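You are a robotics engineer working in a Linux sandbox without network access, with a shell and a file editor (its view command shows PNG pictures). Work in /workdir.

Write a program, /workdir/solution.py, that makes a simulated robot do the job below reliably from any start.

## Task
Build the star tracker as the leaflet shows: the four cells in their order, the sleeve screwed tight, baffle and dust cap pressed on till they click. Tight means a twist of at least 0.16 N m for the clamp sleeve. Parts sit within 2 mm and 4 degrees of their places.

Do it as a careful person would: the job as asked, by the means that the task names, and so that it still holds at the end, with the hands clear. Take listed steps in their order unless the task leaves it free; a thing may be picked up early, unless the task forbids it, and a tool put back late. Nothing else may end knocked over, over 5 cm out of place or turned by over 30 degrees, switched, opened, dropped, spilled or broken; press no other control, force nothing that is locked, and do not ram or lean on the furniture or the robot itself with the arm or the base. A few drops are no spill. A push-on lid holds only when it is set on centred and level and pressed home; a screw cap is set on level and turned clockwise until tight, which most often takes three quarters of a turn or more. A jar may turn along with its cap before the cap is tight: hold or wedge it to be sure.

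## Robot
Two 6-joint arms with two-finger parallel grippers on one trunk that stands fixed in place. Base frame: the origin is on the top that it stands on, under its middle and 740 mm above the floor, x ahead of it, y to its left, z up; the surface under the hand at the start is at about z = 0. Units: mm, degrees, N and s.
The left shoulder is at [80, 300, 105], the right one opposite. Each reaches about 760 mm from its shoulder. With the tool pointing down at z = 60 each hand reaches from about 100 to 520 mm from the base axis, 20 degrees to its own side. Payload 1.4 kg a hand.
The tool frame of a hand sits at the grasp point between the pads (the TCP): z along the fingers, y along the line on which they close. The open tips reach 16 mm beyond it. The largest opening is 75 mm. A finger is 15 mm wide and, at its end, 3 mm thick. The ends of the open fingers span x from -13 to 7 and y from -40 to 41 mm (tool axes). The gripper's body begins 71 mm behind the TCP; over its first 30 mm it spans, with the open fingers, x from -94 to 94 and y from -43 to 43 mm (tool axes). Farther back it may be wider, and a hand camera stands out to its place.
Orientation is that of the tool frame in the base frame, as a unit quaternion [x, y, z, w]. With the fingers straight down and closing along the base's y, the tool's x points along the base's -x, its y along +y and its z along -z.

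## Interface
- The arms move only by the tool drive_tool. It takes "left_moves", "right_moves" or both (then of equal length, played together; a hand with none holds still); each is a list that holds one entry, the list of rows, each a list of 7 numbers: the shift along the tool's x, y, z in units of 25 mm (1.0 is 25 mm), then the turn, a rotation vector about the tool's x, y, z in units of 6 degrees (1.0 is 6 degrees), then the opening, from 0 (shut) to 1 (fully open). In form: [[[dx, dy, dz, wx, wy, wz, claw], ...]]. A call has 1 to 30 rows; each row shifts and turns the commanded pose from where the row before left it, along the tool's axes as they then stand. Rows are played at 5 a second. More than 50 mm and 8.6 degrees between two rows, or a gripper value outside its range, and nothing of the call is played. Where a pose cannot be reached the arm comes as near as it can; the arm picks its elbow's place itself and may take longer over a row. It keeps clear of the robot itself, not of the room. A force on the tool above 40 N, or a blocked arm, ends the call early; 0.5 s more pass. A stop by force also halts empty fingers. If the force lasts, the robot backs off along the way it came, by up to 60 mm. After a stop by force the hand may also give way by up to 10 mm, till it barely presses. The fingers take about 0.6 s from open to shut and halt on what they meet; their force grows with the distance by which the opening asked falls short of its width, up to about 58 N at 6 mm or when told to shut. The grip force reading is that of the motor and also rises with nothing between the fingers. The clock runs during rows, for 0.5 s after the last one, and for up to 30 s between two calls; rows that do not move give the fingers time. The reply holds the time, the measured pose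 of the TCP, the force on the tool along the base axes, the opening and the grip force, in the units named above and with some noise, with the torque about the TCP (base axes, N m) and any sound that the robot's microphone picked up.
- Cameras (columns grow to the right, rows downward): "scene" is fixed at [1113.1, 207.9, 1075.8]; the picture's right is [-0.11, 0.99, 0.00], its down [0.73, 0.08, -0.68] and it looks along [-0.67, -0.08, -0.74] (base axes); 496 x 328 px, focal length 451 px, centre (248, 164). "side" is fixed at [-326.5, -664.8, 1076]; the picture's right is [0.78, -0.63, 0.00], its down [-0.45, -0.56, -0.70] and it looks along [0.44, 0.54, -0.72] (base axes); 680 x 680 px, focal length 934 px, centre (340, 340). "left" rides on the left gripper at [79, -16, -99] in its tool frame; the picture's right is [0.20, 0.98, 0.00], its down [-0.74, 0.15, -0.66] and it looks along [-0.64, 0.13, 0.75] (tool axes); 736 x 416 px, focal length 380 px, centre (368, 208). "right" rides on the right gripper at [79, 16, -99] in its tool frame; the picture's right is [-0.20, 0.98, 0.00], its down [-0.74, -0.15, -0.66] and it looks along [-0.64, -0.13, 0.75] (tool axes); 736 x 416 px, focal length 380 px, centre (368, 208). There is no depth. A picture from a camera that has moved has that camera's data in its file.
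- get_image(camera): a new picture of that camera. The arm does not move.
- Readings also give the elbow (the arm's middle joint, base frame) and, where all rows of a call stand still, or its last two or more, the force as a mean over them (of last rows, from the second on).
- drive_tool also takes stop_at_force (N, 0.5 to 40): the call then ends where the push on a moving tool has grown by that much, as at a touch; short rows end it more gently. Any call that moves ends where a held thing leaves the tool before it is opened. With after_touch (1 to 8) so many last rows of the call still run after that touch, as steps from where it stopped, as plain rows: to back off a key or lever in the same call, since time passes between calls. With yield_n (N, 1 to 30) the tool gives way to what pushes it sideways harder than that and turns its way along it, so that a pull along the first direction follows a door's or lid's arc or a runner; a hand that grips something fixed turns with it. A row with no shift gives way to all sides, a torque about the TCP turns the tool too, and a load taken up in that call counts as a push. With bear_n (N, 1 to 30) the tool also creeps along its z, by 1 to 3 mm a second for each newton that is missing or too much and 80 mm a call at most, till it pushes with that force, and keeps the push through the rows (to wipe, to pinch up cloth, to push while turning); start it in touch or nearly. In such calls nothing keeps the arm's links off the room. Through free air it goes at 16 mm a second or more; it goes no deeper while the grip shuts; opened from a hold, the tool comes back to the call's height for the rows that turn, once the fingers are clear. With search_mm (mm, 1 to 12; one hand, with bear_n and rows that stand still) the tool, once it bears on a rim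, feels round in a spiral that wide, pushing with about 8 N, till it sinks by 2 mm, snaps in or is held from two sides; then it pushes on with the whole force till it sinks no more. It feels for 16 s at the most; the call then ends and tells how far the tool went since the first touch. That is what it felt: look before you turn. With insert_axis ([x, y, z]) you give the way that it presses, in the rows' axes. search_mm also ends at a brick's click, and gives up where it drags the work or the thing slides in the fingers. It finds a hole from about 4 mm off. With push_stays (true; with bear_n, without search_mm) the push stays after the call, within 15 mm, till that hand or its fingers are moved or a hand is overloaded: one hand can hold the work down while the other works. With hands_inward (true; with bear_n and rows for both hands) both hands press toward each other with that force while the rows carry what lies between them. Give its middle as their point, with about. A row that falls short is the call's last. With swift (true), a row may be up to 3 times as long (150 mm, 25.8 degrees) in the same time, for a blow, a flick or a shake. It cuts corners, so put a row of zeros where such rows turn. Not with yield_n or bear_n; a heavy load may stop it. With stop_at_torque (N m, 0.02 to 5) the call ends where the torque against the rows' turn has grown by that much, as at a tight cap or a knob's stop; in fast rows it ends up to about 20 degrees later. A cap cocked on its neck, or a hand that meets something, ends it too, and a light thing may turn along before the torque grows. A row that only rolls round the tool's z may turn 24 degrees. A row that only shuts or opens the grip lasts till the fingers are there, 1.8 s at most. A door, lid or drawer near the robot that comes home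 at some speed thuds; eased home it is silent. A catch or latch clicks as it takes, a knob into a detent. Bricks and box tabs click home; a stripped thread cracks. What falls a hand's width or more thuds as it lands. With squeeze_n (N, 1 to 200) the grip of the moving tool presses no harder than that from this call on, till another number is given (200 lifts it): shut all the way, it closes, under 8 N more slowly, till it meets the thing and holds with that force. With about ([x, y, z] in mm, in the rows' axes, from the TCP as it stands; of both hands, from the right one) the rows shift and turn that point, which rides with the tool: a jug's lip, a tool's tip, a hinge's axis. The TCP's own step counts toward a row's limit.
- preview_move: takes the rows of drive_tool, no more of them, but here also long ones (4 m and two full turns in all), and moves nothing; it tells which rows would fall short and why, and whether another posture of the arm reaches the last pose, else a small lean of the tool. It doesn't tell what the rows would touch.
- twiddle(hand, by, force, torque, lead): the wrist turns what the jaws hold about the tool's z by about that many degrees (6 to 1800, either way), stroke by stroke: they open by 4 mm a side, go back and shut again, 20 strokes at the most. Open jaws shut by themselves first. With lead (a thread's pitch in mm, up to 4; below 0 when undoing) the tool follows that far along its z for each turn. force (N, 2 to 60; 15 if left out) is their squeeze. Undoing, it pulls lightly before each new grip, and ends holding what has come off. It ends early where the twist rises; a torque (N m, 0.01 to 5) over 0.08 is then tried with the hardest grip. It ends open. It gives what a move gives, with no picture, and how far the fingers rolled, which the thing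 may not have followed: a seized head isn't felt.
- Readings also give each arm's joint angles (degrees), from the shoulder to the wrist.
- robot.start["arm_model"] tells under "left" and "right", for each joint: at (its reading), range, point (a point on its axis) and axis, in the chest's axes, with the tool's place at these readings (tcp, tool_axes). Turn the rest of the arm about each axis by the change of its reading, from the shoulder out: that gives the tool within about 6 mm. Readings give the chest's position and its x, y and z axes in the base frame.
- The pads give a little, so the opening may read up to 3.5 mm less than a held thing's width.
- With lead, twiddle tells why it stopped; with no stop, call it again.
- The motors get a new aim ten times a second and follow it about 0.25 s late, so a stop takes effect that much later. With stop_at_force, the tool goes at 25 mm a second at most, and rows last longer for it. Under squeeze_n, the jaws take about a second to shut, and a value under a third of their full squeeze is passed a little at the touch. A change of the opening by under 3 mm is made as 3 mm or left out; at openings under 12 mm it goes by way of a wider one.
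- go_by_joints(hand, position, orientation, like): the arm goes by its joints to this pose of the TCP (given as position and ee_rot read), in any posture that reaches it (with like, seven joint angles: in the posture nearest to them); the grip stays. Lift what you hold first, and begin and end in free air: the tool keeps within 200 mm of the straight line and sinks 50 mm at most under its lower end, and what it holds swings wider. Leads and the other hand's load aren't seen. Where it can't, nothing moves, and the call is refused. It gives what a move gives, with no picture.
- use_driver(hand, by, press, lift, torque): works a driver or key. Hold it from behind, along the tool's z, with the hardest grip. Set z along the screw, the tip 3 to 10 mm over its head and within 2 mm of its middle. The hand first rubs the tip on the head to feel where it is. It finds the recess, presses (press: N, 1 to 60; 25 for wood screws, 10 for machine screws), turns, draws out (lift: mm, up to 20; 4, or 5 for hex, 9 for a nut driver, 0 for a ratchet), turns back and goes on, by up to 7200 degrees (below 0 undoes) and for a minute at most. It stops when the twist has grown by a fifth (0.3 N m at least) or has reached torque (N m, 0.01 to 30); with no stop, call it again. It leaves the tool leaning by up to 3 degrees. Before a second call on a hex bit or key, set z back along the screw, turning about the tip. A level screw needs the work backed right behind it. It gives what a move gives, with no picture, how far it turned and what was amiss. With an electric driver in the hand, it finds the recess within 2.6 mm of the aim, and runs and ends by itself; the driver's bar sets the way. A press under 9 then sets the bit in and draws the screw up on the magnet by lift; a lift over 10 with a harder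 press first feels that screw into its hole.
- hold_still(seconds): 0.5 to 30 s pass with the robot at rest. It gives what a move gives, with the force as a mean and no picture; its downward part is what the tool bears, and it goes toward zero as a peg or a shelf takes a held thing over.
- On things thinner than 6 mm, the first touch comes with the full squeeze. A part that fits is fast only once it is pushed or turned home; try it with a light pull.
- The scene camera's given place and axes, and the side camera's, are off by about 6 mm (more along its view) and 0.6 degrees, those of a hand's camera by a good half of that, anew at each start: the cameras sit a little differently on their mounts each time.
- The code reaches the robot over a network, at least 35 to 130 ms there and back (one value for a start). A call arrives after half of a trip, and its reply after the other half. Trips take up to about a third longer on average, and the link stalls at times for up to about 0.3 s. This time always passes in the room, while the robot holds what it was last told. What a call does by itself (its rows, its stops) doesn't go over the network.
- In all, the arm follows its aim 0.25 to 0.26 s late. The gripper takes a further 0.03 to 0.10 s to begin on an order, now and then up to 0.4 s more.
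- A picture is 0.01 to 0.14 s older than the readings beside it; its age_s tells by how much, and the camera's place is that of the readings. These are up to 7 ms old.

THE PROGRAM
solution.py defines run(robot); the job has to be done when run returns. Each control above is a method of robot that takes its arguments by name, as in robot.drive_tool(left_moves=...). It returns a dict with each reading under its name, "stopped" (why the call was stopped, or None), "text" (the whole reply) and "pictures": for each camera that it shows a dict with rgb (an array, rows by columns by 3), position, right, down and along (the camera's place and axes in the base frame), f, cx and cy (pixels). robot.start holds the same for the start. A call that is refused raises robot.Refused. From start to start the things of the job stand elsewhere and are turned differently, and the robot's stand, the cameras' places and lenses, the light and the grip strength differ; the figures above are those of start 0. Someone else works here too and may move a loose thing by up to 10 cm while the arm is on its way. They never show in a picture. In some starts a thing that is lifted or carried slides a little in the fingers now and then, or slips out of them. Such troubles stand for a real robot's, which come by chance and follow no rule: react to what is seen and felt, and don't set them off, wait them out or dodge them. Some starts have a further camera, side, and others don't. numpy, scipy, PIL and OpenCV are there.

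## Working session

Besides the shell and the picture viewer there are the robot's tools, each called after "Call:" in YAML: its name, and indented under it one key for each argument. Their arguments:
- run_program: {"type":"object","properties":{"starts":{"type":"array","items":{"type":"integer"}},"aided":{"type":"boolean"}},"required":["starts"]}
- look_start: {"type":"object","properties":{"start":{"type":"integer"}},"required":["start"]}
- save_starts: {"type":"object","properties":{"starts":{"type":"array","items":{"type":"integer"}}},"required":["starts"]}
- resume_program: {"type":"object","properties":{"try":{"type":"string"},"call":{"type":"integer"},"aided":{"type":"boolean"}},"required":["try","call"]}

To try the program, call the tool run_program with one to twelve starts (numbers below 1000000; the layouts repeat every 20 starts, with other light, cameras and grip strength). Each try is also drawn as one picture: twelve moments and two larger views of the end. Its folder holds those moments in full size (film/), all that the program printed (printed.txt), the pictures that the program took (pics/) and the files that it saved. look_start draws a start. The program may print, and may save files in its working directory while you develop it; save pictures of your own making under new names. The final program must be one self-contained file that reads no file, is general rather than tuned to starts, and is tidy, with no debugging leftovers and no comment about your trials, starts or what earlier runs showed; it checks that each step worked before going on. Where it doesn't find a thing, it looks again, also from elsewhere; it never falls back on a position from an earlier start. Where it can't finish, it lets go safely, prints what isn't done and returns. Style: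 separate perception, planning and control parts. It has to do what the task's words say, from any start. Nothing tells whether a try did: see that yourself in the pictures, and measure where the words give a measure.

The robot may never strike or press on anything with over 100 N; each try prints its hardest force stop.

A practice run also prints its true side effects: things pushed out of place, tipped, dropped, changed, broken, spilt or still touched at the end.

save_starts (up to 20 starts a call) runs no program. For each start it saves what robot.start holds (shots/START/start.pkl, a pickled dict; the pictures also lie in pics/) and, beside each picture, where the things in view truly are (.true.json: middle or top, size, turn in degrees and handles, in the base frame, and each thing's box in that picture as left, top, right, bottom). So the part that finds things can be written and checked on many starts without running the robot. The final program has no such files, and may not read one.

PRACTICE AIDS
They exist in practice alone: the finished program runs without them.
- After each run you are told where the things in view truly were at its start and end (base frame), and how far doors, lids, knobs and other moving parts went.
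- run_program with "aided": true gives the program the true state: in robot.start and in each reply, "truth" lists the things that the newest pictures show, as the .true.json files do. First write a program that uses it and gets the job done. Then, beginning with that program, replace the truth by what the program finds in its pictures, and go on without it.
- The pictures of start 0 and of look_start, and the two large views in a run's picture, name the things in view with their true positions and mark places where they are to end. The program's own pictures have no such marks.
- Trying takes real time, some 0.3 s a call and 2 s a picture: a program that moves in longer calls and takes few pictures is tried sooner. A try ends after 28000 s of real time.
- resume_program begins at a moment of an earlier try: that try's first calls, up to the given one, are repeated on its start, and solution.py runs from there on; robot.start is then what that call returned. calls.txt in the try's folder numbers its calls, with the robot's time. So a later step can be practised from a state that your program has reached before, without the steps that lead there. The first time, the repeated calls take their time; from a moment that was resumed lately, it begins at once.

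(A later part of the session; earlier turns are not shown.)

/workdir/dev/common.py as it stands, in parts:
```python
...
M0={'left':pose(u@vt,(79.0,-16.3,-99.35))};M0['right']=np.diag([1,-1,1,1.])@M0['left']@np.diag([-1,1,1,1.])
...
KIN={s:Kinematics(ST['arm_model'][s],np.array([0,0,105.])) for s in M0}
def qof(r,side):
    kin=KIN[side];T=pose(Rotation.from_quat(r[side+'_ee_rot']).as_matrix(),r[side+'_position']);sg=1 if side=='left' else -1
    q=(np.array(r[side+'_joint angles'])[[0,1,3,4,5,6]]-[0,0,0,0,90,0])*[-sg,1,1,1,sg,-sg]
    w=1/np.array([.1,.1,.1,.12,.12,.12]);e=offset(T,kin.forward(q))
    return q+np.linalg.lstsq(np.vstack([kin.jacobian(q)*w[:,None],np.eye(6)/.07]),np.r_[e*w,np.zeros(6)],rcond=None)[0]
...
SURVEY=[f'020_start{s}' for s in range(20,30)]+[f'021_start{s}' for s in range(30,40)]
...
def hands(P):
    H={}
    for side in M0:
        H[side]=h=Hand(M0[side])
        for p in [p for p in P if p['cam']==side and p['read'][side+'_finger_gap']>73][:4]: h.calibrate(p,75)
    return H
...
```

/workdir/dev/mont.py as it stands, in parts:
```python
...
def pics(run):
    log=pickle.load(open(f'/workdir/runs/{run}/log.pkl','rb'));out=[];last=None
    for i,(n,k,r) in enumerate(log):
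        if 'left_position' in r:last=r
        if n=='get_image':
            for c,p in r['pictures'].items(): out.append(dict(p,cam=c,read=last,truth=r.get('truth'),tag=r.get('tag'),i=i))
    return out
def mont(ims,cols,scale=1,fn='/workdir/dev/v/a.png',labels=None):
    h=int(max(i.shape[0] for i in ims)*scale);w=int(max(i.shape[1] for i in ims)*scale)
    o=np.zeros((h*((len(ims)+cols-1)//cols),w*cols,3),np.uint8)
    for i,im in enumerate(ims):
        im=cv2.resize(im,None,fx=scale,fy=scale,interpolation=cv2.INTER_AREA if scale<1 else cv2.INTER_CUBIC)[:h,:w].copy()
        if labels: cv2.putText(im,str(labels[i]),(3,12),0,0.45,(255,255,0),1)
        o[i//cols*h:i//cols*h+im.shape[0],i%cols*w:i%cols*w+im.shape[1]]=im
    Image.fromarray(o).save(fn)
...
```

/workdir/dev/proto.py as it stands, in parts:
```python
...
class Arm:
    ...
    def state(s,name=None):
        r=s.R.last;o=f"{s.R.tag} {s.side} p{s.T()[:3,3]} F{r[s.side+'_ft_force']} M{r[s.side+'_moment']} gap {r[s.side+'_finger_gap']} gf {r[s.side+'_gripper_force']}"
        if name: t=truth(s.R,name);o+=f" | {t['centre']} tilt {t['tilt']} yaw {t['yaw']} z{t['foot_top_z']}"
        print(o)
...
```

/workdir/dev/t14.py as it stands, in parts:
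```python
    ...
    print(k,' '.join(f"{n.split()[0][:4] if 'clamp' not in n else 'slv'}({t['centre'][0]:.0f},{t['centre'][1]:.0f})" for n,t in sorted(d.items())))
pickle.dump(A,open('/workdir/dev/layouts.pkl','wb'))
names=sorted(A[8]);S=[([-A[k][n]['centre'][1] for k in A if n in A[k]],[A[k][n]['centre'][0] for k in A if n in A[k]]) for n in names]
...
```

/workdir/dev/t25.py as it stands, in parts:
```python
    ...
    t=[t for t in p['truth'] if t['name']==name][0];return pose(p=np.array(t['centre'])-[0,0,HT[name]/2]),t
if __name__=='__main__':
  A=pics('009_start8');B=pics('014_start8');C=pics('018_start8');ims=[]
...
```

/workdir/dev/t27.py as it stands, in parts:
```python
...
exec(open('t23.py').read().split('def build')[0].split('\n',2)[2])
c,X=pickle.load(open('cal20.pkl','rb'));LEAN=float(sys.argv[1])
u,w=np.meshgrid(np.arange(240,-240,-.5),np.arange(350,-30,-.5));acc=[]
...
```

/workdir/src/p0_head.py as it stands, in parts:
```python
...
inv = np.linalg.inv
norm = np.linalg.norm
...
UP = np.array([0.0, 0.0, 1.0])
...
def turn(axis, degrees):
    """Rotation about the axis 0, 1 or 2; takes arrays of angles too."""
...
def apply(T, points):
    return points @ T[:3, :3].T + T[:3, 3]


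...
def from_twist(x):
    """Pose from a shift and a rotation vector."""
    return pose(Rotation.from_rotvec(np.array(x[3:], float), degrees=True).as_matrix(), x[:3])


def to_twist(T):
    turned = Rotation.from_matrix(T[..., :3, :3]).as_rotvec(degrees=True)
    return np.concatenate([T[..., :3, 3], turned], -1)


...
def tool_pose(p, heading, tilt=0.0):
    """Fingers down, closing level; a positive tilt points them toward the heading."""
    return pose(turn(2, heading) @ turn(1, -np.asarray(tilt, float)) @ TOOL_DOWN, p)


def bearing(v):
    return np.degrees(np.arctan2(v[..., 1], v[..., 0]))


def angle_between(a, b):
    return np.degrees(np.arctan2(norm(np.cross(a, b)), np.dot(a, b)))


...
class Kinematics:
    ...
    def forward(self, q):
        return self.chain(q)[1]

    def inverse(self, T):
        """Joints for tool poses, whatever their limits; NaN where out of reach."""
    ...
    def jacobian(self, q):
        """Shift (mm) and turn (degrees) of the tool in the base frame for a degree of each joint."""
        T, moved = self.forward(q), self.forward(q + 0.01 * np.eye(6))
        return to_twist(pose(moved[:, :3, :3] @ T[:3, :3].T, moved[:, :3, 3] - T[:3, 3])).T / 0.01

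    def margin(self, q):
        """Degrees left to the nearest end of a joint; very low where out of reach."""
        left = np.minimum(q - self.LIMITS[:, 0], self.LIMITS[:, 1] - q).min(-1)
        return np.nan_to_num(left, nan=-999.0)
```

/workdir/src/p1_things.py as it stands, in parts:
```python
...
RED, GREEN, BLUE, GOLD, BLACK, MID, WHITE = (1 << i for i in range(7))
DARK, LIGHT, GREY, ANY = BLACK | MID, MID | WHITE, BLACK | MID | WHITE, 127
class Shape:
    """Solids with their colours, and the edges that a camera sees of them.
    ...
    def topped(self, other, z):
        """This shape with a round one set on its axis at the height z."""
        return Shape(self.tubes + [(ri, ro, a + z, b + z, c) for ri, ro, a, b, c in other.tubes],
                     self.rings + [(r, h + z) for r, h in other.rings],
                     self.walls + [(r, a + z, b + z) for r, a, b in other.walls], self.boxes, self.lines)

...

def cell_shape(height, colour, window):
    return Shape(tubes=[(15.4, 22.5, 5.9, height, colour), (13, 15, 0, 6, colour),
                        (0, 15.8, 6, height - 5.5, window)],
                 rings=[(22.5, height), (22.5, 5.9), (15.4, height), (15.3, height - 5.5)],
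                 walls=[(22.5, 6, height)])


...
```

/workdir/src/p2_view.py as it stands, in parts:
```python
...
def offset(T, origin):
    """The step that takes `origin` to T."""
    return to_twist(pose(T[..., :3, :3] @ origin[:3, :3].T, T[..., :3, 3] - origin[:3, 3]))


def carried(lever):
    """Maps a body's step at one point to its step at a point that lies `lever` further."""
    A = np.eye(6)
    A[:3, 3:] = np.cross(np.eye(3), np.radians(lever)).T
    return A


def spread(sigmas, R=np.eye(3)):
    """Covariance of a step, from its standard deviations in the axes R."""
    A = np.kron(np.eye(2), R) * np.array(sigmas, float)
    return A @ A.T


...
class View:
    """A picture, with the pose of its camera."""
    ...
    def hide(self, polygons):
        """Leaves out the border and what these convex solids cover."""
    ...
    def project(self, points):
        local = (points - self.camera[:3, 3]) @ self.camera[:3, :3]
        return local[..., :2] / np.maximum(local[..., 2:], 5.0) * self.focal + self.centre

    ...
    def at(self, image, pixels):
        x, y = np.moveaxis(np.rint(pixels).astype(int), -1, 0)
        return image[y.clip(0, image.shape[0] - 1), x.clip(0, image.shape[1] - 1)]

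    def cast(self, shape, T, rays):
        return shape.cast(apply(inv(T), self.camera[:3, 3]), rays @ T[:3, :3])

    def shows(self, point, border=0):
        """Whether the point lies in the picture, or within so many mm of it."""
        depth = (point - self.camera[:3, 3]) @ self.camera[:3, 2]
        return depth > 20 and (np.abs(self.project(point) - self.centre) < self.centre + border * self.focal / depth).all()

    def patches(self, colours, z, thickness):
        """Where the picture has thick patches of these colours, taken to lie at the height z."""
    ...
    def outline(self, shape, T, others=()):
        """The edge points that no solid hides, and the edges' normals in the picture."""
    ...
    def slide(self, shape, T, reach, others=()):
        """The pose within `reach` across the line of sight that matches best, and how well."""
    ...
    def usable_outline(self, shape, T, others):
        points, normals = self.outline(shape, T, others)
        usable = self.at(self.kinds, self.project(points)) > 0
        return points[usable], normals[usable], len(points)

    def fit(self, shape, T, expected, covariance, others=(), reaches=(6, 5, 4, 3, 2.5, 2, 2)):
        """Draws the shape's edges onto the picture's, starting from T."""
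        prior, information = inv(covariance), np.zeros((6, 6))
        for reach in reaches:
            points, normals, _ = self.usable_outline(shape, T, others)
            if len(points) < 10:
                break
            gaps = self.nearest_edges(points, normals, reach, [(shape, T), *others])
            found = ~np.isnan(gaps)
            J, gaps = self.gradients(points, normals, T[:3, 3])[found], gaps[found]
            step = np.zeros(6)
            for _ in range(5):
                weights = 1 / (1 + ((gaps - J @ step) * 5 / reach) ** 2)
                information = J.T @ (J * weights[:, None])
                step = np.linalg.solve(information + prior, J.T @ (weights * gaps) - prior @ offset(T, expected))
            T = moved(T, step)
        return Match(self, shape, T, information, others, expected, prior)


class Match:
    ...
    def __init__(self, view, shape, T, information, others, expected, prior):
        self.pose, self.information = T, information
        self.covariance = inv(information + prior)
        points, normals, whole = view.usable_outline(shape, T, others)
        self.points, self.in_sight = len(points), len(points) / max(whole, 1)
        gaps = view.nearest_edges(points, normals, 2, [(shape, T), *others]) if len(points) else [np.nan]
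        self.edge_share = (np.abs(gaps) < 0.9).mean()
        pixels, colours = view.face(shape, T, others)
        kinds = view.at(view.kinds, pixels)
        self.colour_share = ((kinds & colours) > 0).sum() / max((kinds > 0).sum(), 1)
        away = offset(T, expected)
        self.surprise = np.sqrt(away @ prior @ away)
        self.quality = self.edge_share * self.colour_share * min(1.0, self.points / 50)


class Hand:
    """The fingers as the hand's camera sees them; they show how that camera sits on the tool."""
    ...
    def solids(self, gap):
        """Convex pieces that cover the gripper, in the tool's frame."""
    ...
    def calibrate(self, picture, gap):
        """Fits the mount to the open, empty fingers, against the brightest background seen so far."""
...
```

View /workdir/dev/v/a.png

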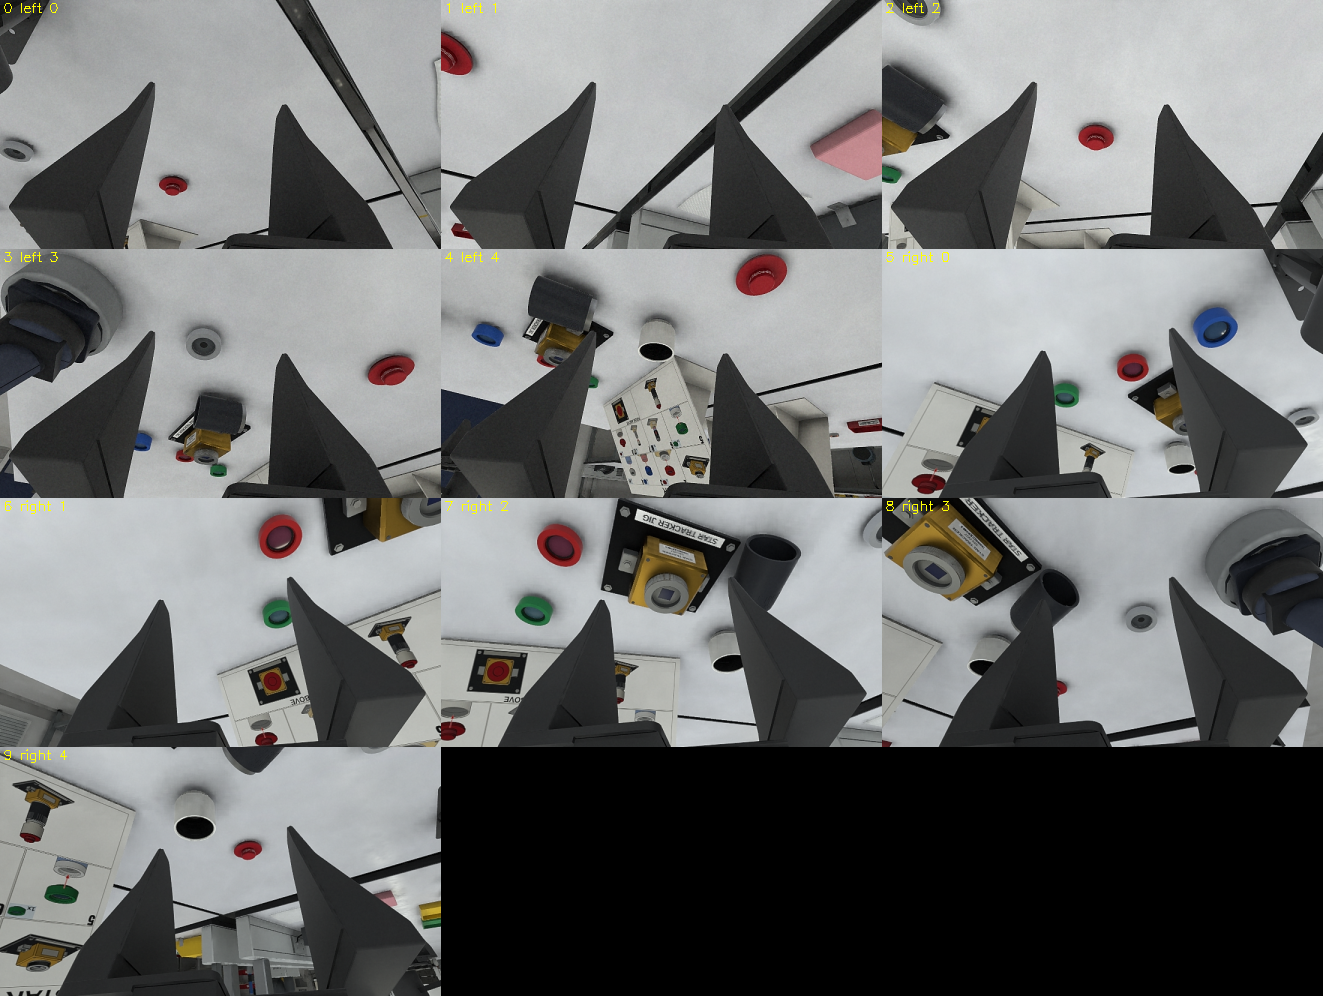

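```bash
cd /workdir && python3 - <<'E'
s=open('src/p1_things.py').read()
i=s.index('def cell_shape')
s=s[:i]+'''MAST = Shape(tubes=[(0, 55, 0, 45, ANY), (0, 42, 0, 130, ANY), (0, 20, 0, 700, ANY)])

# The leaflet's board, from the middle of its foot edge; spots of its print: across, up the slope, colour.
LEAFLET_LEAN, LEAFLET_WIDTH, LEAFLET_SLOPE = 32, 420, 315
LEAFLET_PRINT = ([(-101 + 8 * a, 49 + 8 * b, RED) for a in (-1, 1) for b in (-1, 1)]
                 + [(-101 + 18 * a, 49 + 18 * b, GOLD) for a in (-1, 1) for b in (-1, 1)]
                 + [(-101 + 33 * a, 49 + 26 * b, DARK) for a in (-1, 1) for b in (-1, 1)]
                 + [(102, 51, DARK), (103, 33, GOLD), (102, 85, RED), (152, 149, GREEN), (-152, 145, RED),
                    (53, 240, RED), (-50, 238, BLUE), (150, 235, GOLD)]
                 + [(across, 50, WHITE) for across in (-170, -40, 0, 40, 170)])


class Part:
    """A round part; its frame sits in the middle of its foot.

    seat: height of its foot in the finished tracker;  rim: height that the foot must clear on the way there
    clue: colours, their height and their least half width, by which it is spotted
    band: radius, foot and top of the wall that the fingers take;  hold: heights at which they take it
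    """

    def __init__(self, name, shape, seat, rim, clue, band, hold):
        self.name, self.shape, self.seat, self.rim = name, shape, seat, rim
        self.clue, self.band, self.hold = clue, band, hold
        self.radius = max(tube[1] for tube in shape.tubes)
        self.height = 2 * shape.middle[2]

    def centre(self, T):
        return apply(T, self.shape.middle)

    def resting(self, place, tilt=0.0, heading=0.0):
        """Its pose with the middle over `place`, tilted toward the heading, touching the height of `place`."""
        R = turn(2, heading) @ turn(1, tilt)
        lowest = min(z * R[2, 2] - r * abs(R[2, 0]) for _, r, *ends, _ in self.shape.tubes for z in ends)
        return pose(R, np.r_[(place - R @ self.shape.middle)[:2], place[2] - lowest])


def cell(name, height, seat, colour, window, clue):
    shape = Shape(tubes=[(15.4, 22.5, 5.9, height, colour), (13, 15, 0, 6, colour),
                         (0, 15.8, 6, height - 5.5, window)],
                  rings=[(22.5, height), (22.5, 5.9), (15.4, height), (15.3, height - 5.5)],
                  walls=[(22.5, 6, height)])
    return Part(name, shape, seat, seat + 5, clue, (22.5, 7, height), [(height + 8) / 2])


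# In the leaflet's order.
CELLS = [cell("filter cell", 17, 57, RED, ANY, (RED, 13, 2.5)),
         cell("thick lens cell", 25, 69, BLUE, ANY, (BLUE, 18, 2.5)),
         cell("aperture cell", 16, 89, LIGHT, DARK, (DARK, 11, 3.5)),
         cell("thin lens cell", 20, 100, GREEN, ANY, (GREEN, 15, 2.5))]
SLEEVE = Part("clamp sleeve",
              Shape([(25.3, 27.8, 0, 71.2, DARK), (19, 24, 69, 79, GREY)],
                    [(27.8, 0), (25.3, 0), (27.8, 71.2), (24, 79), (19, 79)],
                    [(27.8, 0, 42), (28.3, 43, 66), (24, 71, 79)]),
              53, 120, (DARK, 28, 9), (28, 12, 68), [36, 52])
BAFFLE = Part("light baffle",
              Shape([(26.3, 28.8, 16, 55.7, LIGHT), (25.8, 27, 16, 55.3, BLACK), (0, 26.5, 16, 18, DARK),
                     (16, 24, 7, 17, LIGHT), (16, 19, 0, 8, LIGHT)],
                    [(28.8, 55.5), (25.8, 55.5), (28.8, 16), (24, 7)], [(28.8, 16, 55)]),
              125, 132, (BLACK, 54, 5), (28.8, 18, 55), [32])
CAP = Part("dust cap",
           Shape([(0, 25, 0, 7, RED), (0, 29.1, 7.1, 9.3, RED), (0, 13.6, 9, 23.1, RED)],
                 [(29.1, 9.3), (29.1, 7.1), (25, 0), (13.6, 23.1)], [(13.6, 10, 23)]),
           174, 181, (RED, 13, 4), (13.6, 12, 23), [17])
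PARTS = CELLS + [SLEEVE, BAFFLE, CAP]
SHAPES = {p.name: p.shape for p in PARTS}  # build: drop
'''
open('src/p1_things.py','w').write(s)
E
cat > src/p3_scene.py <<'E'
from p2_view import *  # build: drop


class Calibration:
    """A Kalman filter over the arms' errors and the jig's place.

    For each arm it holds six joint offsets and a small step of the hand; then x, y and turn of the jig.
    """

    ARM = {"left": slice(0, 12), "right": slice(12, 24)}
    JIG = slice(24, 27)

    def __init__(self, kinematics, hands):
        self.kinematics, self.hands = kinematics, hands
        self.state = np.zeros(27)
        arm = [1.5, 1.5, 1.0, 2.0, 2.0, 2.0] + [0.8] * 3 + [0.3] * 3
        self.covariance = np.diag(np.r_[arm, arm, 40, 40, 15] ** 2)

    def offsets(self, side):
        return self.state[self.ARM[side]][:6]

    def hand_step(self, side):
        return from_twist(self.state[self.ARM[side]][6:])

    def tool(self, side, q):
        return self.kinematics[side].forward(q + self.offsets(side)) @ self.hand_step(side)

    def joints(self, side, T):
        return self.kinematics[side].inverse(T @ inv(self.hand_step(side))) - self.offsets(side)

    def camera(self, side, q):
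        return self.tool(side, q) @ self.hands[side].mount

    def jig(self):
        x, y, yaw = self.state[self.JIG]
        return pose(turn(2, yaw), (x, y, 0))

    def effect(self, side, q, point, of_jig):
        """How errors of the state displace a thing at this point, as the hand's camera sees it."""
        tool, A = self.tool(side, q), np.zeros((6, 27))
        at_tool = np.c_[self.kinematics[side].jacobian(q), np.kron(np.eye(2), tool[:3, :3])]
        A[:, self.ARM[side]] = -carried(point - tool[:3, 3]) @ at_tool
        A[[0, 1, 5], self.JIG] = np.eye(3) * of_jig
        return A

    def doubt(self, side, q, point, of_jig=False):
        """Covariance of that displacement."""
        A, lever = self.effect(side, q, point, of_jig), carried(point - self.camera(side, q)[:3, 3])
        return A @ self.covariance @ A.T + lever @ spread([0.7] * 3 + [0.15] * 3) @ lever.T

    def learn(self, side, q, match, of_jig=False):
        gain = self.covariance @ self.effect(side, q, match.expected[:3, 3], of_jig).T @ match.prior
        self.state += gain @ offset(match.pose, match.expected)
        self.covariance -= gain @ (inv(match.prior) - inv(match.prior + match.information / 2)) @ gain.T

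    def drift(self, side):
        """The offsets change a little with posture and load."""
        joints = np.arange(27)[self.ARM[side]][:6]
        self.covariance[joints, joints] += 0.06 ** 2


class Sighting:
    """Where a camera saw a thing; the place follows later corrections of that camera."""

    def __init__(self, calibration, side, q, match):
        self.calibration, self.side, self.q, self.quality = calibration, side, q, match.quality
        self.relative = inv(calibration.camera(side, q)) @ match.pose

    @property
    def pose(self):
        return self.calibration.camera(self.side, self.q) @ self.relative


class Glance:
    """A picture from a hand's camera, with the joints' readings of that moment."""

    def __init__(self, calibration, side, picture, q, gap):
        self.calibration, self.side, self.q = calibration, side, q
        self.view = View(picture, calibration.camera(side, q))
        self.view.hide([apply(self.tool, solid) for solid in calibration.hands[side].solids(gap)])

    @property
    def tool(self):
        return self.calibration.tool(self.side, self.q)

    def refresh(self):
        self.view.camera = self.calibration.camera(self.side, self.q)

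    def match(self, shape, guesses, reach, own, others, of_jig=False):
        """The best fit from these guesses; `own(T)` tells how far the thing may be from a guess."""
        doubt = self.calibration.doubt(self.side, self.q, guesses[0][:3, 3], of_jig)
        reach = min(45.0, reach + 2.5 * np.sqrt(np.linalg.eigvalsh(doubt[:3, :3])[-1]))
        slid = sorted(((*self.view.slide(shape, T, reach, others), T) for T in guesses), key=lambda s: -s[1])
        matches = [self.view.fit(shape, start, T, own(T) + self.calibration.doubt(self.side, self.q, T[:3, 3], of_jig),
                                 others) for start, score, T in slid[:4] if score > 0.25]
        return max(matches, key=lambda m: m.quality, default=None)

    def keep(self, match, learn, of_jig=False):
        sighting = Sighting(self.calibration, self.side, self.q, match)
        if learn and match.surprise < 5:
            self.calibration.learn(self.side, self.q, match, of_jig)
            self.refresh()
        return sighting


def on_table(T):
    """How a part that rests on the table may differ from the pose T."""
    return spread([25, 25, 0.2, 0.2, 0.2, 0.2 if abs(T[2, 2]) > 0.9 else 12])


def anyhow(T):
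    """The same for a part that may lean on something."""
    return spread([20, 20, 5, 0, 0, 0]) + spread([0, 0, 0, 10, 10, 0.1], T[:3, :3])


def believable(match, in_sight=0.45):
    return (match is not None and match.in_sight > in_sight and match.colour_share > 0.75
            and match.quality > 0.42)


class Scene:
    """What is known of the table: jig, leaflet, the loose parts, those in a hand and those built in."""

    def __init__(self, calibration):
        self.calibration = calibration
        self.jig = None
        self.leaflet = None
        self.loose = {}
        self.fallen = set()
        self.held = {}
        self.built = []

    def stack(self):
        shape = JIG
        for part in self.built:
            shape = shape.topped(part.shape, part.seat)
        return shape

    def place(self, part):
        """A loose part's pose; one that rests on the table is set exactly on it."""
        T = self.loose[part].pose
        if part in self.fallen:
            return T
        tilt = 90 * round(angle_between(T[:3, 2], UP) / 90)
        return part.resting(part.centre(T) * [1, 1, 0], tilt, bearing(T[:3, 2]) * (tilt == 90))

    def missing(self):
        known = [*self.loose, *self.built, *(part for part, _ in self.held.values())]
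        return [part for part in PARTS if part not in known]

    def around(self, glance, but=None):
        """The things near the picture that may hide others."""
        things = [(part.shape, self.place(part)) for part in self.loose if part is not but] + [(MAST, np.eye(4))]
        if self.jig and but is not JIG:
            things.append((self.stack(), self.calibration.jig()))
        part, grip = self.held.get(glance.side, (but, None))
        if part is not but:
            things.append((part.shape, glance.tool @ grip))
        return [(shape, T) for shape, T in things if glance.view.shows(apply(T, shape.middle), shape.span)]

    def vacant(self, point):
        """Whether a loose part that is not yet known may be here."""
        taken = [(part.centre(self.place(part)), 28) for part in self.loose] + [(np.zeros(3), 70)]
        taken += [(arm.foot, 70) for arm in self.calibration.kinematics.values()]
        return (0 < point[0] < 560 and abs(point[1]) < 600
                and all(norm((point - place)[:2]) > room for place, room in taken))

    def find_jig(self, glances):
        best = 0.5
        for glance in glances:
            for point in glance.view.patches(GOLD, 35, 4):
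                guesses = [pose(turn(2, yaw), point * [1, 1, 0]) for yaw in (-20, -10, 0, 10, 20)]
                match = glance.match(JIG, guesses, 20, lambda T: spread([30, 30, 0.1, 0.1, 0.1, 10]), [])
                if believable(match, 0.6) and match.quality * match.in_sight ** 0.5 > best:
                    best, first = match.quality * match.in_sight ** 0.5, glance
                    self.calibration.state[Calibration.JIG] = *match.pose[:2, 3], bearing(match.pose[:3, 0])
        return best > 0.5 and self.see_jig(first)

    def see_jig(self, glance):
        T, shape = self.calibration.jig(), self.stack()
        glance.refresh()
        if not glance.view.shows(apply(T, shape.middle), shape.span / 2):
            return False
        match = glance.match(shape, [T], 0, lambda T: spread([0.1] * 6), self.around(glance, JIG), True)
        if not (believable(match, 0.3) and match.points > 80 and match.surprise < 6):
            return False
        self.jig = glance.keep(match, True, True)
        return True

    def see_loose(self, glance, part):
        """Looks for a known part where it was, and forgets it if that place is in sight and empty."""
        T, view, others = self.place(part), glance.view, self.around(glance, part)
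        distance = norm(part.centre(T) - view.camera[:3, 3])
        if not view.shows(part.centre(T)) or distance > 420:
            return False
        points, _, whole = view.usable_outline(part.shape, T, others)
        if len(points) < 0.55 * len(view.outline(part.shape, T)[0]):
            return False
        match = glance.match(part.shape, [T], 6, anyhow if part in self.fallen else on_table, others)
        if believable(match):
            self.loose[part] = glance.keep(match, part not in self.fallen)
        elif distance < 330:
            del self.loose[part]
        return believable(match)

    def search(self, glance, part):
        """The best match for a part anywhere in the picture."""
        others, matches = self.around(glance), []
        for point in filter(self.vacant, glance.view.patches(*part.clue)):
            ways = [(90, heading) for heading in range(0, 360, 20)] if part is SLEEVE else [(0, 0)]
            guesses = [part.resting(point * [1, 1, 0], *way) for way in ways]
            matches.append(glance.match(part.shape, guesses, 25 if part is SLEEVE else 15, on_table, others))
        matches = [m for m in matches if believable(m, 0.55) and self.vacant(part.centre(m.pose))]
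        return max(matches, key=lambda m: m.quality, default=None)

    def find_missing(self, glances):
        for glance in glances:
            glance.refresh()
        found = [(match, glance, part) for glance in glances for part in self.missing()
                 if (match := self.search(glance, part))]
        for match, glance, part in sorted(found, key=lambda f: -f[0].quality * min(1, f[0].in_sight / 0.85)):
            if part not in self.loose and self.vacant(part.centre(match.pose)):
                self.loose[part] = glance.keep(match, False)

    def find_leaflet(self, glances):
        """Tries places of the board until its print matches the pictures."""
        across, slope, colours = np.array(LEAFLET_PRINT).T
        spots = np.c_[0 * across, across, slope] @ turn(1, LEAFLET_LEAN).T
        x, y, yaw = (v.ravel() for v in np.meshgrid(np.arange(380, 680, 7), np.arange(-420, 421, 7),
                                                    np.arange(-24, 25, 4)))
        boards, score = pose(turn(2, yaw), np.c_[x, y, 0 * x]), 0
        points = np.einsum("nij,kj->nki", boards[:, :3, :3], spots) + boards[:, None, :3, 3]
        for glance in glances:
            glance.refresh()
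            kinds = glance.view.at(glance.view.kinds, glance.view.project(points))
            score += np.where(kinds & colours, np.where(colours < BLACK, 1.0, 0.2), -0.5 * (kinds > 0)).sum(1)
        self.leaflet_score = score.max()  # build: drop
        if score.max() > 6:
            self.leaflet = boards[score.argmax()]
E
python3 - <<'E'
s=open('/workdir/src/p2_view.py').read()
s=s.replace("reaches=(6, 5, 4, 3, 2.5, 2, 2)","reaches=(8, 7, 6, 5, 4, 3, 2.5, 2, 2)")
s=s.replace('''        self.pose, self.information = T, information
''','''        self.pose, self.information, self.expected, self.prior = T, information, expected, prior
''')
open('/workdir/src/p2_view.py','w').write(s)
E
cat > dev/t31.py <<'E'
from common import *
from p3_scene import *
def survey(run):
    P=[p for p in pics(run) if 'gap' not in p['tag']];H=hands(P)
    for s in H:
        H[s]=Hand(M0[s])
        for p in P:
            if p['cam']==s:H[s].calibrate(p,75)
    cal=Calibration(KIN,H);sc=Scene(cal)
    G=[Glance(cal,p['cam'],p,qof(p['read'],p['cam']),75) for p in P]
    ok=sc.find_jig(G);first=sc.jig.q if ok else None
    nj=[int(g.q is first or sc.see_jig(g)) for g in G] if ok else None
    sc.find_missing(G);lost=[]
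    for g in G:
        g.refresh()
        for part in list(sc.loose):
            sc.see_loose(g,part)
            if part not in sc.loose: lost.append((part.name,G.index(g)));sc.find_missing(G)
    sc.find_leaflet(G)
    return sc,G,nj,lost
if __name__=='__main__':
  L=pickle.load(open('layouts.pkl','rb'));c,X=pickle.load(open('cal20.pkl','rb'))
  for k,run in enumerate(SURVEY):
    if len(sys.argv)>1 and k%2!=int(sys.argv[1]):continue
    t0=time.time();sc,G,nj,lost=survey(run);tr=L[k];o=[]
    for part in PARTS:
        if part in sc.loose:
            T=sc.place(part);e=norm(part.centre(T)[:2]-tr[part.name]['centre'][:2]);o.append(f'{e:.0f}/{sc.loose[part].quality:.2f}')
        else:o.append('MISS')
    lf=tr['leaflet'];R=turn(2,lf['yaw']+90);T=pose(R,np.r_[lf['centre'][:2],0]-R[:,0]*96.5)
    print(run[-2:],f'{time.time()-t0:.0f}s',nj and ''.join(map(str,nj)),(sc.calibration.state[24:]-X[k,24:]).round(1),*o,'leaf',round(sc.leaflet_score,1),None if sc.leaflet is None else to_twist(inv(T)@sc.leaflet)[[0,1,5]].round(),lost,[round(h.agreement,2) for h in sc.calibration.hands.values()],flush=True)
E
cd dev && export OMP_NUM_THREADS=1 OPENBLAS_NUM_THREADS=1 && (python3 t31.py 0 > /tmp/a.txt & python3 t31.py 1 > /tmp/b.txt; wait; sort /tmp/a.txt /tmp/b.txt)
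```

```text
20 24s 0011000111 [-0.3 -2.9 -0.3] 6/0.72 5/0.81 5/0.82 2/0.74 2/0.89 3/0.69 7/0.77 leaf 42.6 [ 1. -9.  2.] [] [np.float64(0.97), np.float64(0.96)]
21 27s 0011100111 [-5.7 -3.3  0.2] 9/0.86 8/0.91 4/0.72 10/0.85 6/0.88 6/0.74 7/0.83 leaf 39.4 [-10.  -7.   2.] [] [np.float64(0.93), np.float64(0.95)]
22 27s 0011100111 [-3.  -5.8 -1. ] 17/0.75 9/0.81 9/0.88 4/0.74 9/0.86 7/0.77 6/0.71 leaf 48.4 [ -8. -13.   0.] [] [np.float64(0.95), np.float64(0.96)]
23 28s 0011100110 [ 3.8 -6.7 -1.5] 11/0.75 3/0.80 8/0.76 8/0.76 5/0.80 12/0.71 8/0.70 leaf 52.9 [ -1. -11.   1.] [] [np.float64(0.97), np.float64(0.97)]
24 25s 0001110110 [ 0.7  0.9 -0. ] 2/0.76 1/0.83 4/0.78 2/0.80 2/0.79 3/0.70 1/0.79 leaf 40.1 [-7. -5.  3.] [] [np.float64(0.95), np.float64(0.97)]
25 20s 0011100110 [ 7.8 10.6  1.5] 11/0.75 6/0.81 19/0.84 19/0.80 18/0.83 22/0.73 6/0.77 leaf 49.2 [-1. 25.  2.] [] [np.float64(0.94), np.float64(0.98)]
26 25s 0001111110 [-9.5  1.8  1. ] 14/0.79 12/0.81 12/0.72 14/0.78 14/0.82 15/0.83 15/0.88 leaf 27.6 [-13.   9.  -2.] [] [np.float64(0.97), np.float64(0.97)]
27 23s 0011110110 [2.  4.6 0.8] 6/0.78 11/0.80 10/0.84 7/0.90 10/0.97 8/0.68 12/0.72 leaf 27.8 [5. 3. 0.] [] [np.float64(0.97), np.float64(0.99)]
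28 23s 0011100111 [0.1 0.4 0.3] 2/0.77 2/0.82 3/0.70 1/0.87 5/0.76 4/0.73 6/0.81 leaf 46.6 [1. 5. 1.] [] [np.float64(0.95), np.float64(0.94)]
29 22s 0011100111 [0.1 1.2 0.1] 3/0.82 3/0.87 5/0.80 2/0.73 3/0.81 2/0.79 2/0.78 leaf 39.3 [-5.  1.  1.] [] [np.float64(0.97), np.float64(0.96)]
30 24s 0011100111 [0.5 3.1 0.6] 4/0.77 1/0.72 3/0.81 5/0.80 8/0.82 7/0.59 8/0.68 leaf 50.9 [3. 4. 1.] [] [np.float64(0.94), np.float64(0.94)]
31 21s 0011100111 [-0.6 -1.7 -0.4] 3/0.83 3/0.82 2/0.77 2/0.76 3/0.82 2/0.79 2/0.89 leaf 46.2 [-2. -5. -1.] [] [np.float64(0.96), np.float64(0.91)]
32 27s 0011100111 [-0.3  3.6  0.6] 5/0.79 MISS 8/0.79 5/0.81 3/0.75 3/0.76 5/0.69 leaf 42.1 [ 1.  6. -1.] [] [np.float64(0.96), np.float64(0.96)]
33 21s 0011100111 [-3.8 -7.3 -0.2] 10/0.87 1/0.80 4/0.80 9/0.80 3/0.89 7/0.78 4/0.78 leaf 22.3 [ -3. -12.   0.] [] [np.float64(1.0), np.float64(0.96)]
34 25s 0011100111 [-4.9 -3.8 -1.1] 14/0.71 3/0.78 3/0.75 8/0.58 5/0.89 9/0.79 7/0.57 leaf 23.4 [ -9. -17.   2.] [] [np.float64(0.96), np.float64(0.96)]
35 26s 0011100111 [7.3 5.8 0.9] 13/0.78 MISS 15/0.77 6/0.72 11/0.93 15/0.70 8/0.78 leaf 27.9 [ 8. 13.  4.] [] [np.float64(0.98), np.float64(0.97)]
36 24s 0011100111 [-6.  -1.8 -0.4] 5/0.65 7/0.88 11/0.74 3/0.56 4/0.77 5/0.80 7/0.81 leaf 42.1 [-10.   1.   0.] [] [np.float64(0.95), np.float64(0.94)]
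37 27s 1011100111 [ 0.3 -0.1  0.3] 2/0.75 5/0.80 4/0.73 2/0.70 2/0.81 1/0.66 8/0.64 leaf 41.4 [-4. -0.  2.] [] [np.float64(0.98), np.float64(0.97)]
38 22s 0001100110 [7.9 9.7 0.8] 21/0.73 6/0.85 9/0.79 13/0.77 13/0.72 20/0.73 10/0.65 leaf 26.2 [13.  7.  3.] [] [np.float64(0.96), np.float64(0.96)]
39 25s 0001100110 [-0.1 -1.1 -0.5] 2/0.80 5/0.69 5/0.89 3/0.89 5/0.89 5/0.76 6/0.67 leaf 32.2 [-6. -0. -1.] [] [np.float64(0.97), np.float64(0.97)]
```

```bash
cd /workdir/dev && export OMP_NUM_THREADS=1 OPENBLAS_NUM_THREADS=1 && cat > t32.py <<'E'
from t31 import *
import cProfile,pstats
L=pickle.load(open('layouts.pkl','rb'));ims=[]
for run in('021_start32','021_start35'):
    pr=cProfile.Profile();pr.enable();sc,G,nj,lost=survey(run);pr.disable();part=CELLS[1];c=np.array(L[int(run[-2:])%20][part.name]['centre']);print(c)
    for i,g in enumerate(G):
        if g.view.shows(c):
            pts=[p.round() for p in g.view.patches(*part.clue) if norm(p-c)<50];m=g.match(part.shape,[pose(p=c*[1,1,0])],15,on_table,sc.around(g));print(i,pts,m and (m.in_sight,m.edge_share,m.colour_share,m.points))
            u=g.view.project(c).astype(int);f=lambda im:np.pad(im,((60,60),(60,60),(0,0)))[u[1]:u[1]+120,u[0]:u[0]+120];ims+=[f(g.view.rgb),f(PAL[g.view.kinds])]
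pstats.Stats(pr).sort_stats('cumtime').print_stats(18);mont(ims,6,1.6)
E
python3 t32.py | cut -c1-150
```

```text
[ 103. -141.   13.]
3 [] None
5 [array([ 110., -151.,   18.])] (0.5194805194805194, np.float64(0.825), np.float64(0.9172185430463576), 80)
[ 91. 148.  13.]
0 [array([ 95., 165.,  18.])] (0.564935064935065, np.float64(0.632183908045977), np.float64(0.6383647798742138), 87)
8 [] None
9 [array([100., 144.,  18.])] (0.5032679738562091, np.float64(0.7402597402597403), np.float64(1.0), 77)
         9238055 function calls (9235465 primitive calls) in 26.547 seconds

   Ordered by: cumulative time
   List reduced from 297 to 18 due to restriction <18>

   ncalls  tottime  percall  cumtime  percall filename:lineno(function)
        1    0.001    0.001   26.547   26.547 /workdir/dev/t31.py:3(survey)
      283    0.006    0.000   24.346    0.086 /workdir/src/p3_scene.py:89(match)
        1    0.000    0.000   19.673   19.673 /workdir/src/p3_scene.py:216(find_missing)
       70    0.006    0.000   19.669    0.281 /workdir/src/p3_scene.py:206(search)
32432/29842    0.018    0.000   11.960    0.000 {built-in method builtins.sorted}
     1589    0.006    0.000   11.945    0.008 /workdir/src/p3_scene.py:93(<genexpr>)
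     1306    3.490    0.003   11.938    0.009 /workdir/src/p2_view.py:136(slide)
      424    0.314    0.001   11.877    0.028 /workdir/src/p2_view.py:193(fit)
    24761    0.128    0.000    6.414    0.000 /workdir/src/p2_view.py:89(cast)
   549844    6.008    0.000    6.008    0.000 {method 'reduce' of 'numpy.ufunc' objects}
    24761    2.209    0.000    5.949    0.000 /workdir/src/p1_things.py:58(cast)
     4213    0.826    0.000    5.396    0.001 /workdir/src/p2_view.py:162(nearest_edges)
     5449    0.179    0.000    4.775    0.001 /workdir/src/p2_view.py:116(outline)
        1    0.001    0.001    4.104    4.104 /workdir/src/p3_scene.py:168(find_jig)
    15326    2.691    0.000    3.870    0.000 /workdir/src/p2_view.py:85(at)
     4128    0.041    0.000    3.694    0.001 /workdir/src/p2_view.py:188(usable_outline)
     4087    0.065    0.000    2.533    0.001 /workdir/src/p2_view.py:155(flanks)
    30713    0.016    0.000    2.401    0.000 {method 'sum' of 'numpy.ndarray' objects}
```

View /workdir/dev/v/a.png

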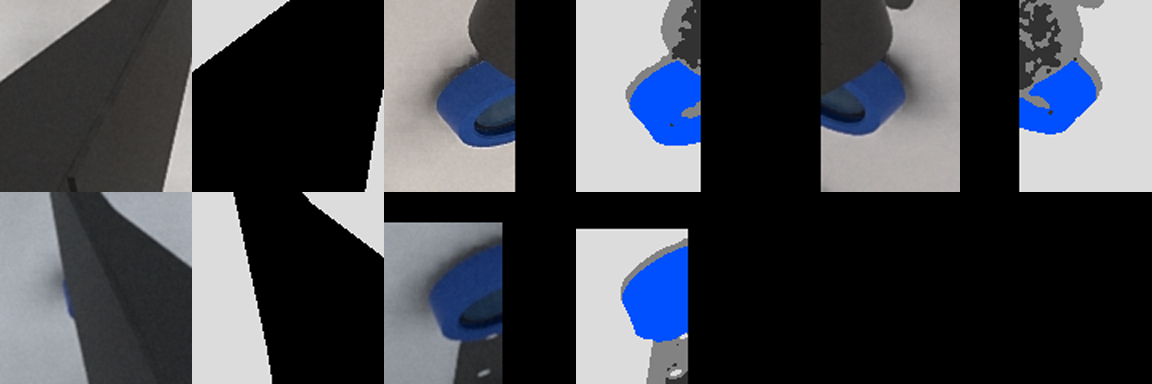

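```bash
cd /workdir/dev && cat > t33.py <<'E'
from common import *
from p3_scene import *
p=pics('020_start20')[0];H={s:Hand(M0[s]) for s in M0};cal=Calibration(KIN,H)
def P(side,az,r,z,hd,tilt):
    s=1 if side=='left' else -1;return tool_pose(KIN[side].foot+turn(2,s*az)@[r,0,z],s*hd,tilt)
x,y=np.meshgrid(np.arange(540,-1,-10.),np.arange(560,-561,-10.),indexing='ij');C=np.stack([x,y,0*x+12],-1)
BASE=Shape([(0,48,0,110,ANY)]);t=np.linspace(0,6.28,12,endpoint=False);ring=np.c_[24*np.cos(t),24*np.sin(t),0*t]
def cover(side,v):
    q=KIN[side].inverse(P(side,*v));g=Glance(cal,side,p,q,75);w=g.view;X=C[...,None,:]+ring;ok=w.at(w.kinds,w.project(X))>0;d=norm(X-w.camera[:3,3],axis=-1);r=((X-w.camera[:3,3])/d[...,None]).reshape(-1,3)
    ok&=((X-w.camera[:3,3])@w.camera[:3,2]>30)&(d<480)
    for sh,T in[(MAST,np.eye(4))]+[(BASE,pose(p=k.foot)) for k in KIN.values()]: ok&=w.cast(sh,T,r)[0].reshape(d.shape)>d
    return ok.mean(-1)>.85,KIN[side].margin(q)
A=[(40,200,155,-55,3),(15,180,155,15,6),(-30,180,155,-30,6),(-70,180,155,-70,6),(-40,270,190,-60,22)]
def tot(V): return sum(cover(s,v)[0].astype(int) for s in M0 for v in V)
need=(x>=50)&(x<=480)&(norm(C[...,:2],axis=-1)>95)&(np.min([norm((C-k.foot)[...,:2],axis=-1) for k in KIN.values()],0)>105)&(np.min([norm((C-k.foot)[...,:2],axis=-1) for k in KIN.values()],0)<480)
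rng=np.random.default_rng(0);cands=[]
while len(cands)<500:
    v=(int(rng.integers(-15,14)*5),int(rng.integers(17,34)*10),int(rng.choice([150,160,175,190])),int(rng.integers(-36,36)*5),int(rng.choice([0,5,10,15,20])))
    q=KIN['left'].inverse(P('left',*v))
    if KIN['left'].margin(q)>8 and abs(q[0])<75 and norm((P('left',*v)@M0['left'])[:2,3]-KIN['left'].foot[:2])>95:c=cover('left',v)[0].astype(int);cands.append((v,c+c[:,::-1]))
n=tot(A);ims=[];val=lambda n:((1-.3**n)*need).sum()
for i in range(7):
    ims.append(cv2.resize(np.where(need[...,None],np.array([(255,0,0),(230,200,0),(0,170,0),(0,100,0)],np.uint8)[n.clip(0,3)],90).astype(np.uint8),None,fx=4,fy=4,interpolation=cv2.INTER_NEAREST))
    v,c=max(cands,key=lambda a:val(n+a[1]));n=n+c;print(v,((n==0)&need).sum(),((n==1)&need).sum(),KIN['left'].inverse(P('left',*v)).round())
mont(ims[:6],2)
E
python3 t33.py
```

```text
(0, 200, 150, 65, 20) 413 1120 [ -4. -19. 113.  78.  19. -68.]
(-75, 330, 160, -90, 20) 159 1184 [-74.   4.  92.  64.  -5.  15.]
(-5, 260, 150, 60, 5) 101 742 [  1.  -0.  98.  79.   4. -59.]
(15, 220, 150, 90, 20) 57 532 [ 11. -13. 109.  80.  20. -78.]
(-70, 310, 150, -70, 5) 39 262 [-70.  14.  83.  78.   0.   0.]
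(-40, 260, 150, 20, 5) 21 168 [-35.   0.  98.  79.   4. -55.]
(-60, 250, 150, -120, 10) 0 124 [-63.  -4. 102.  77.  -8.  57.]
```

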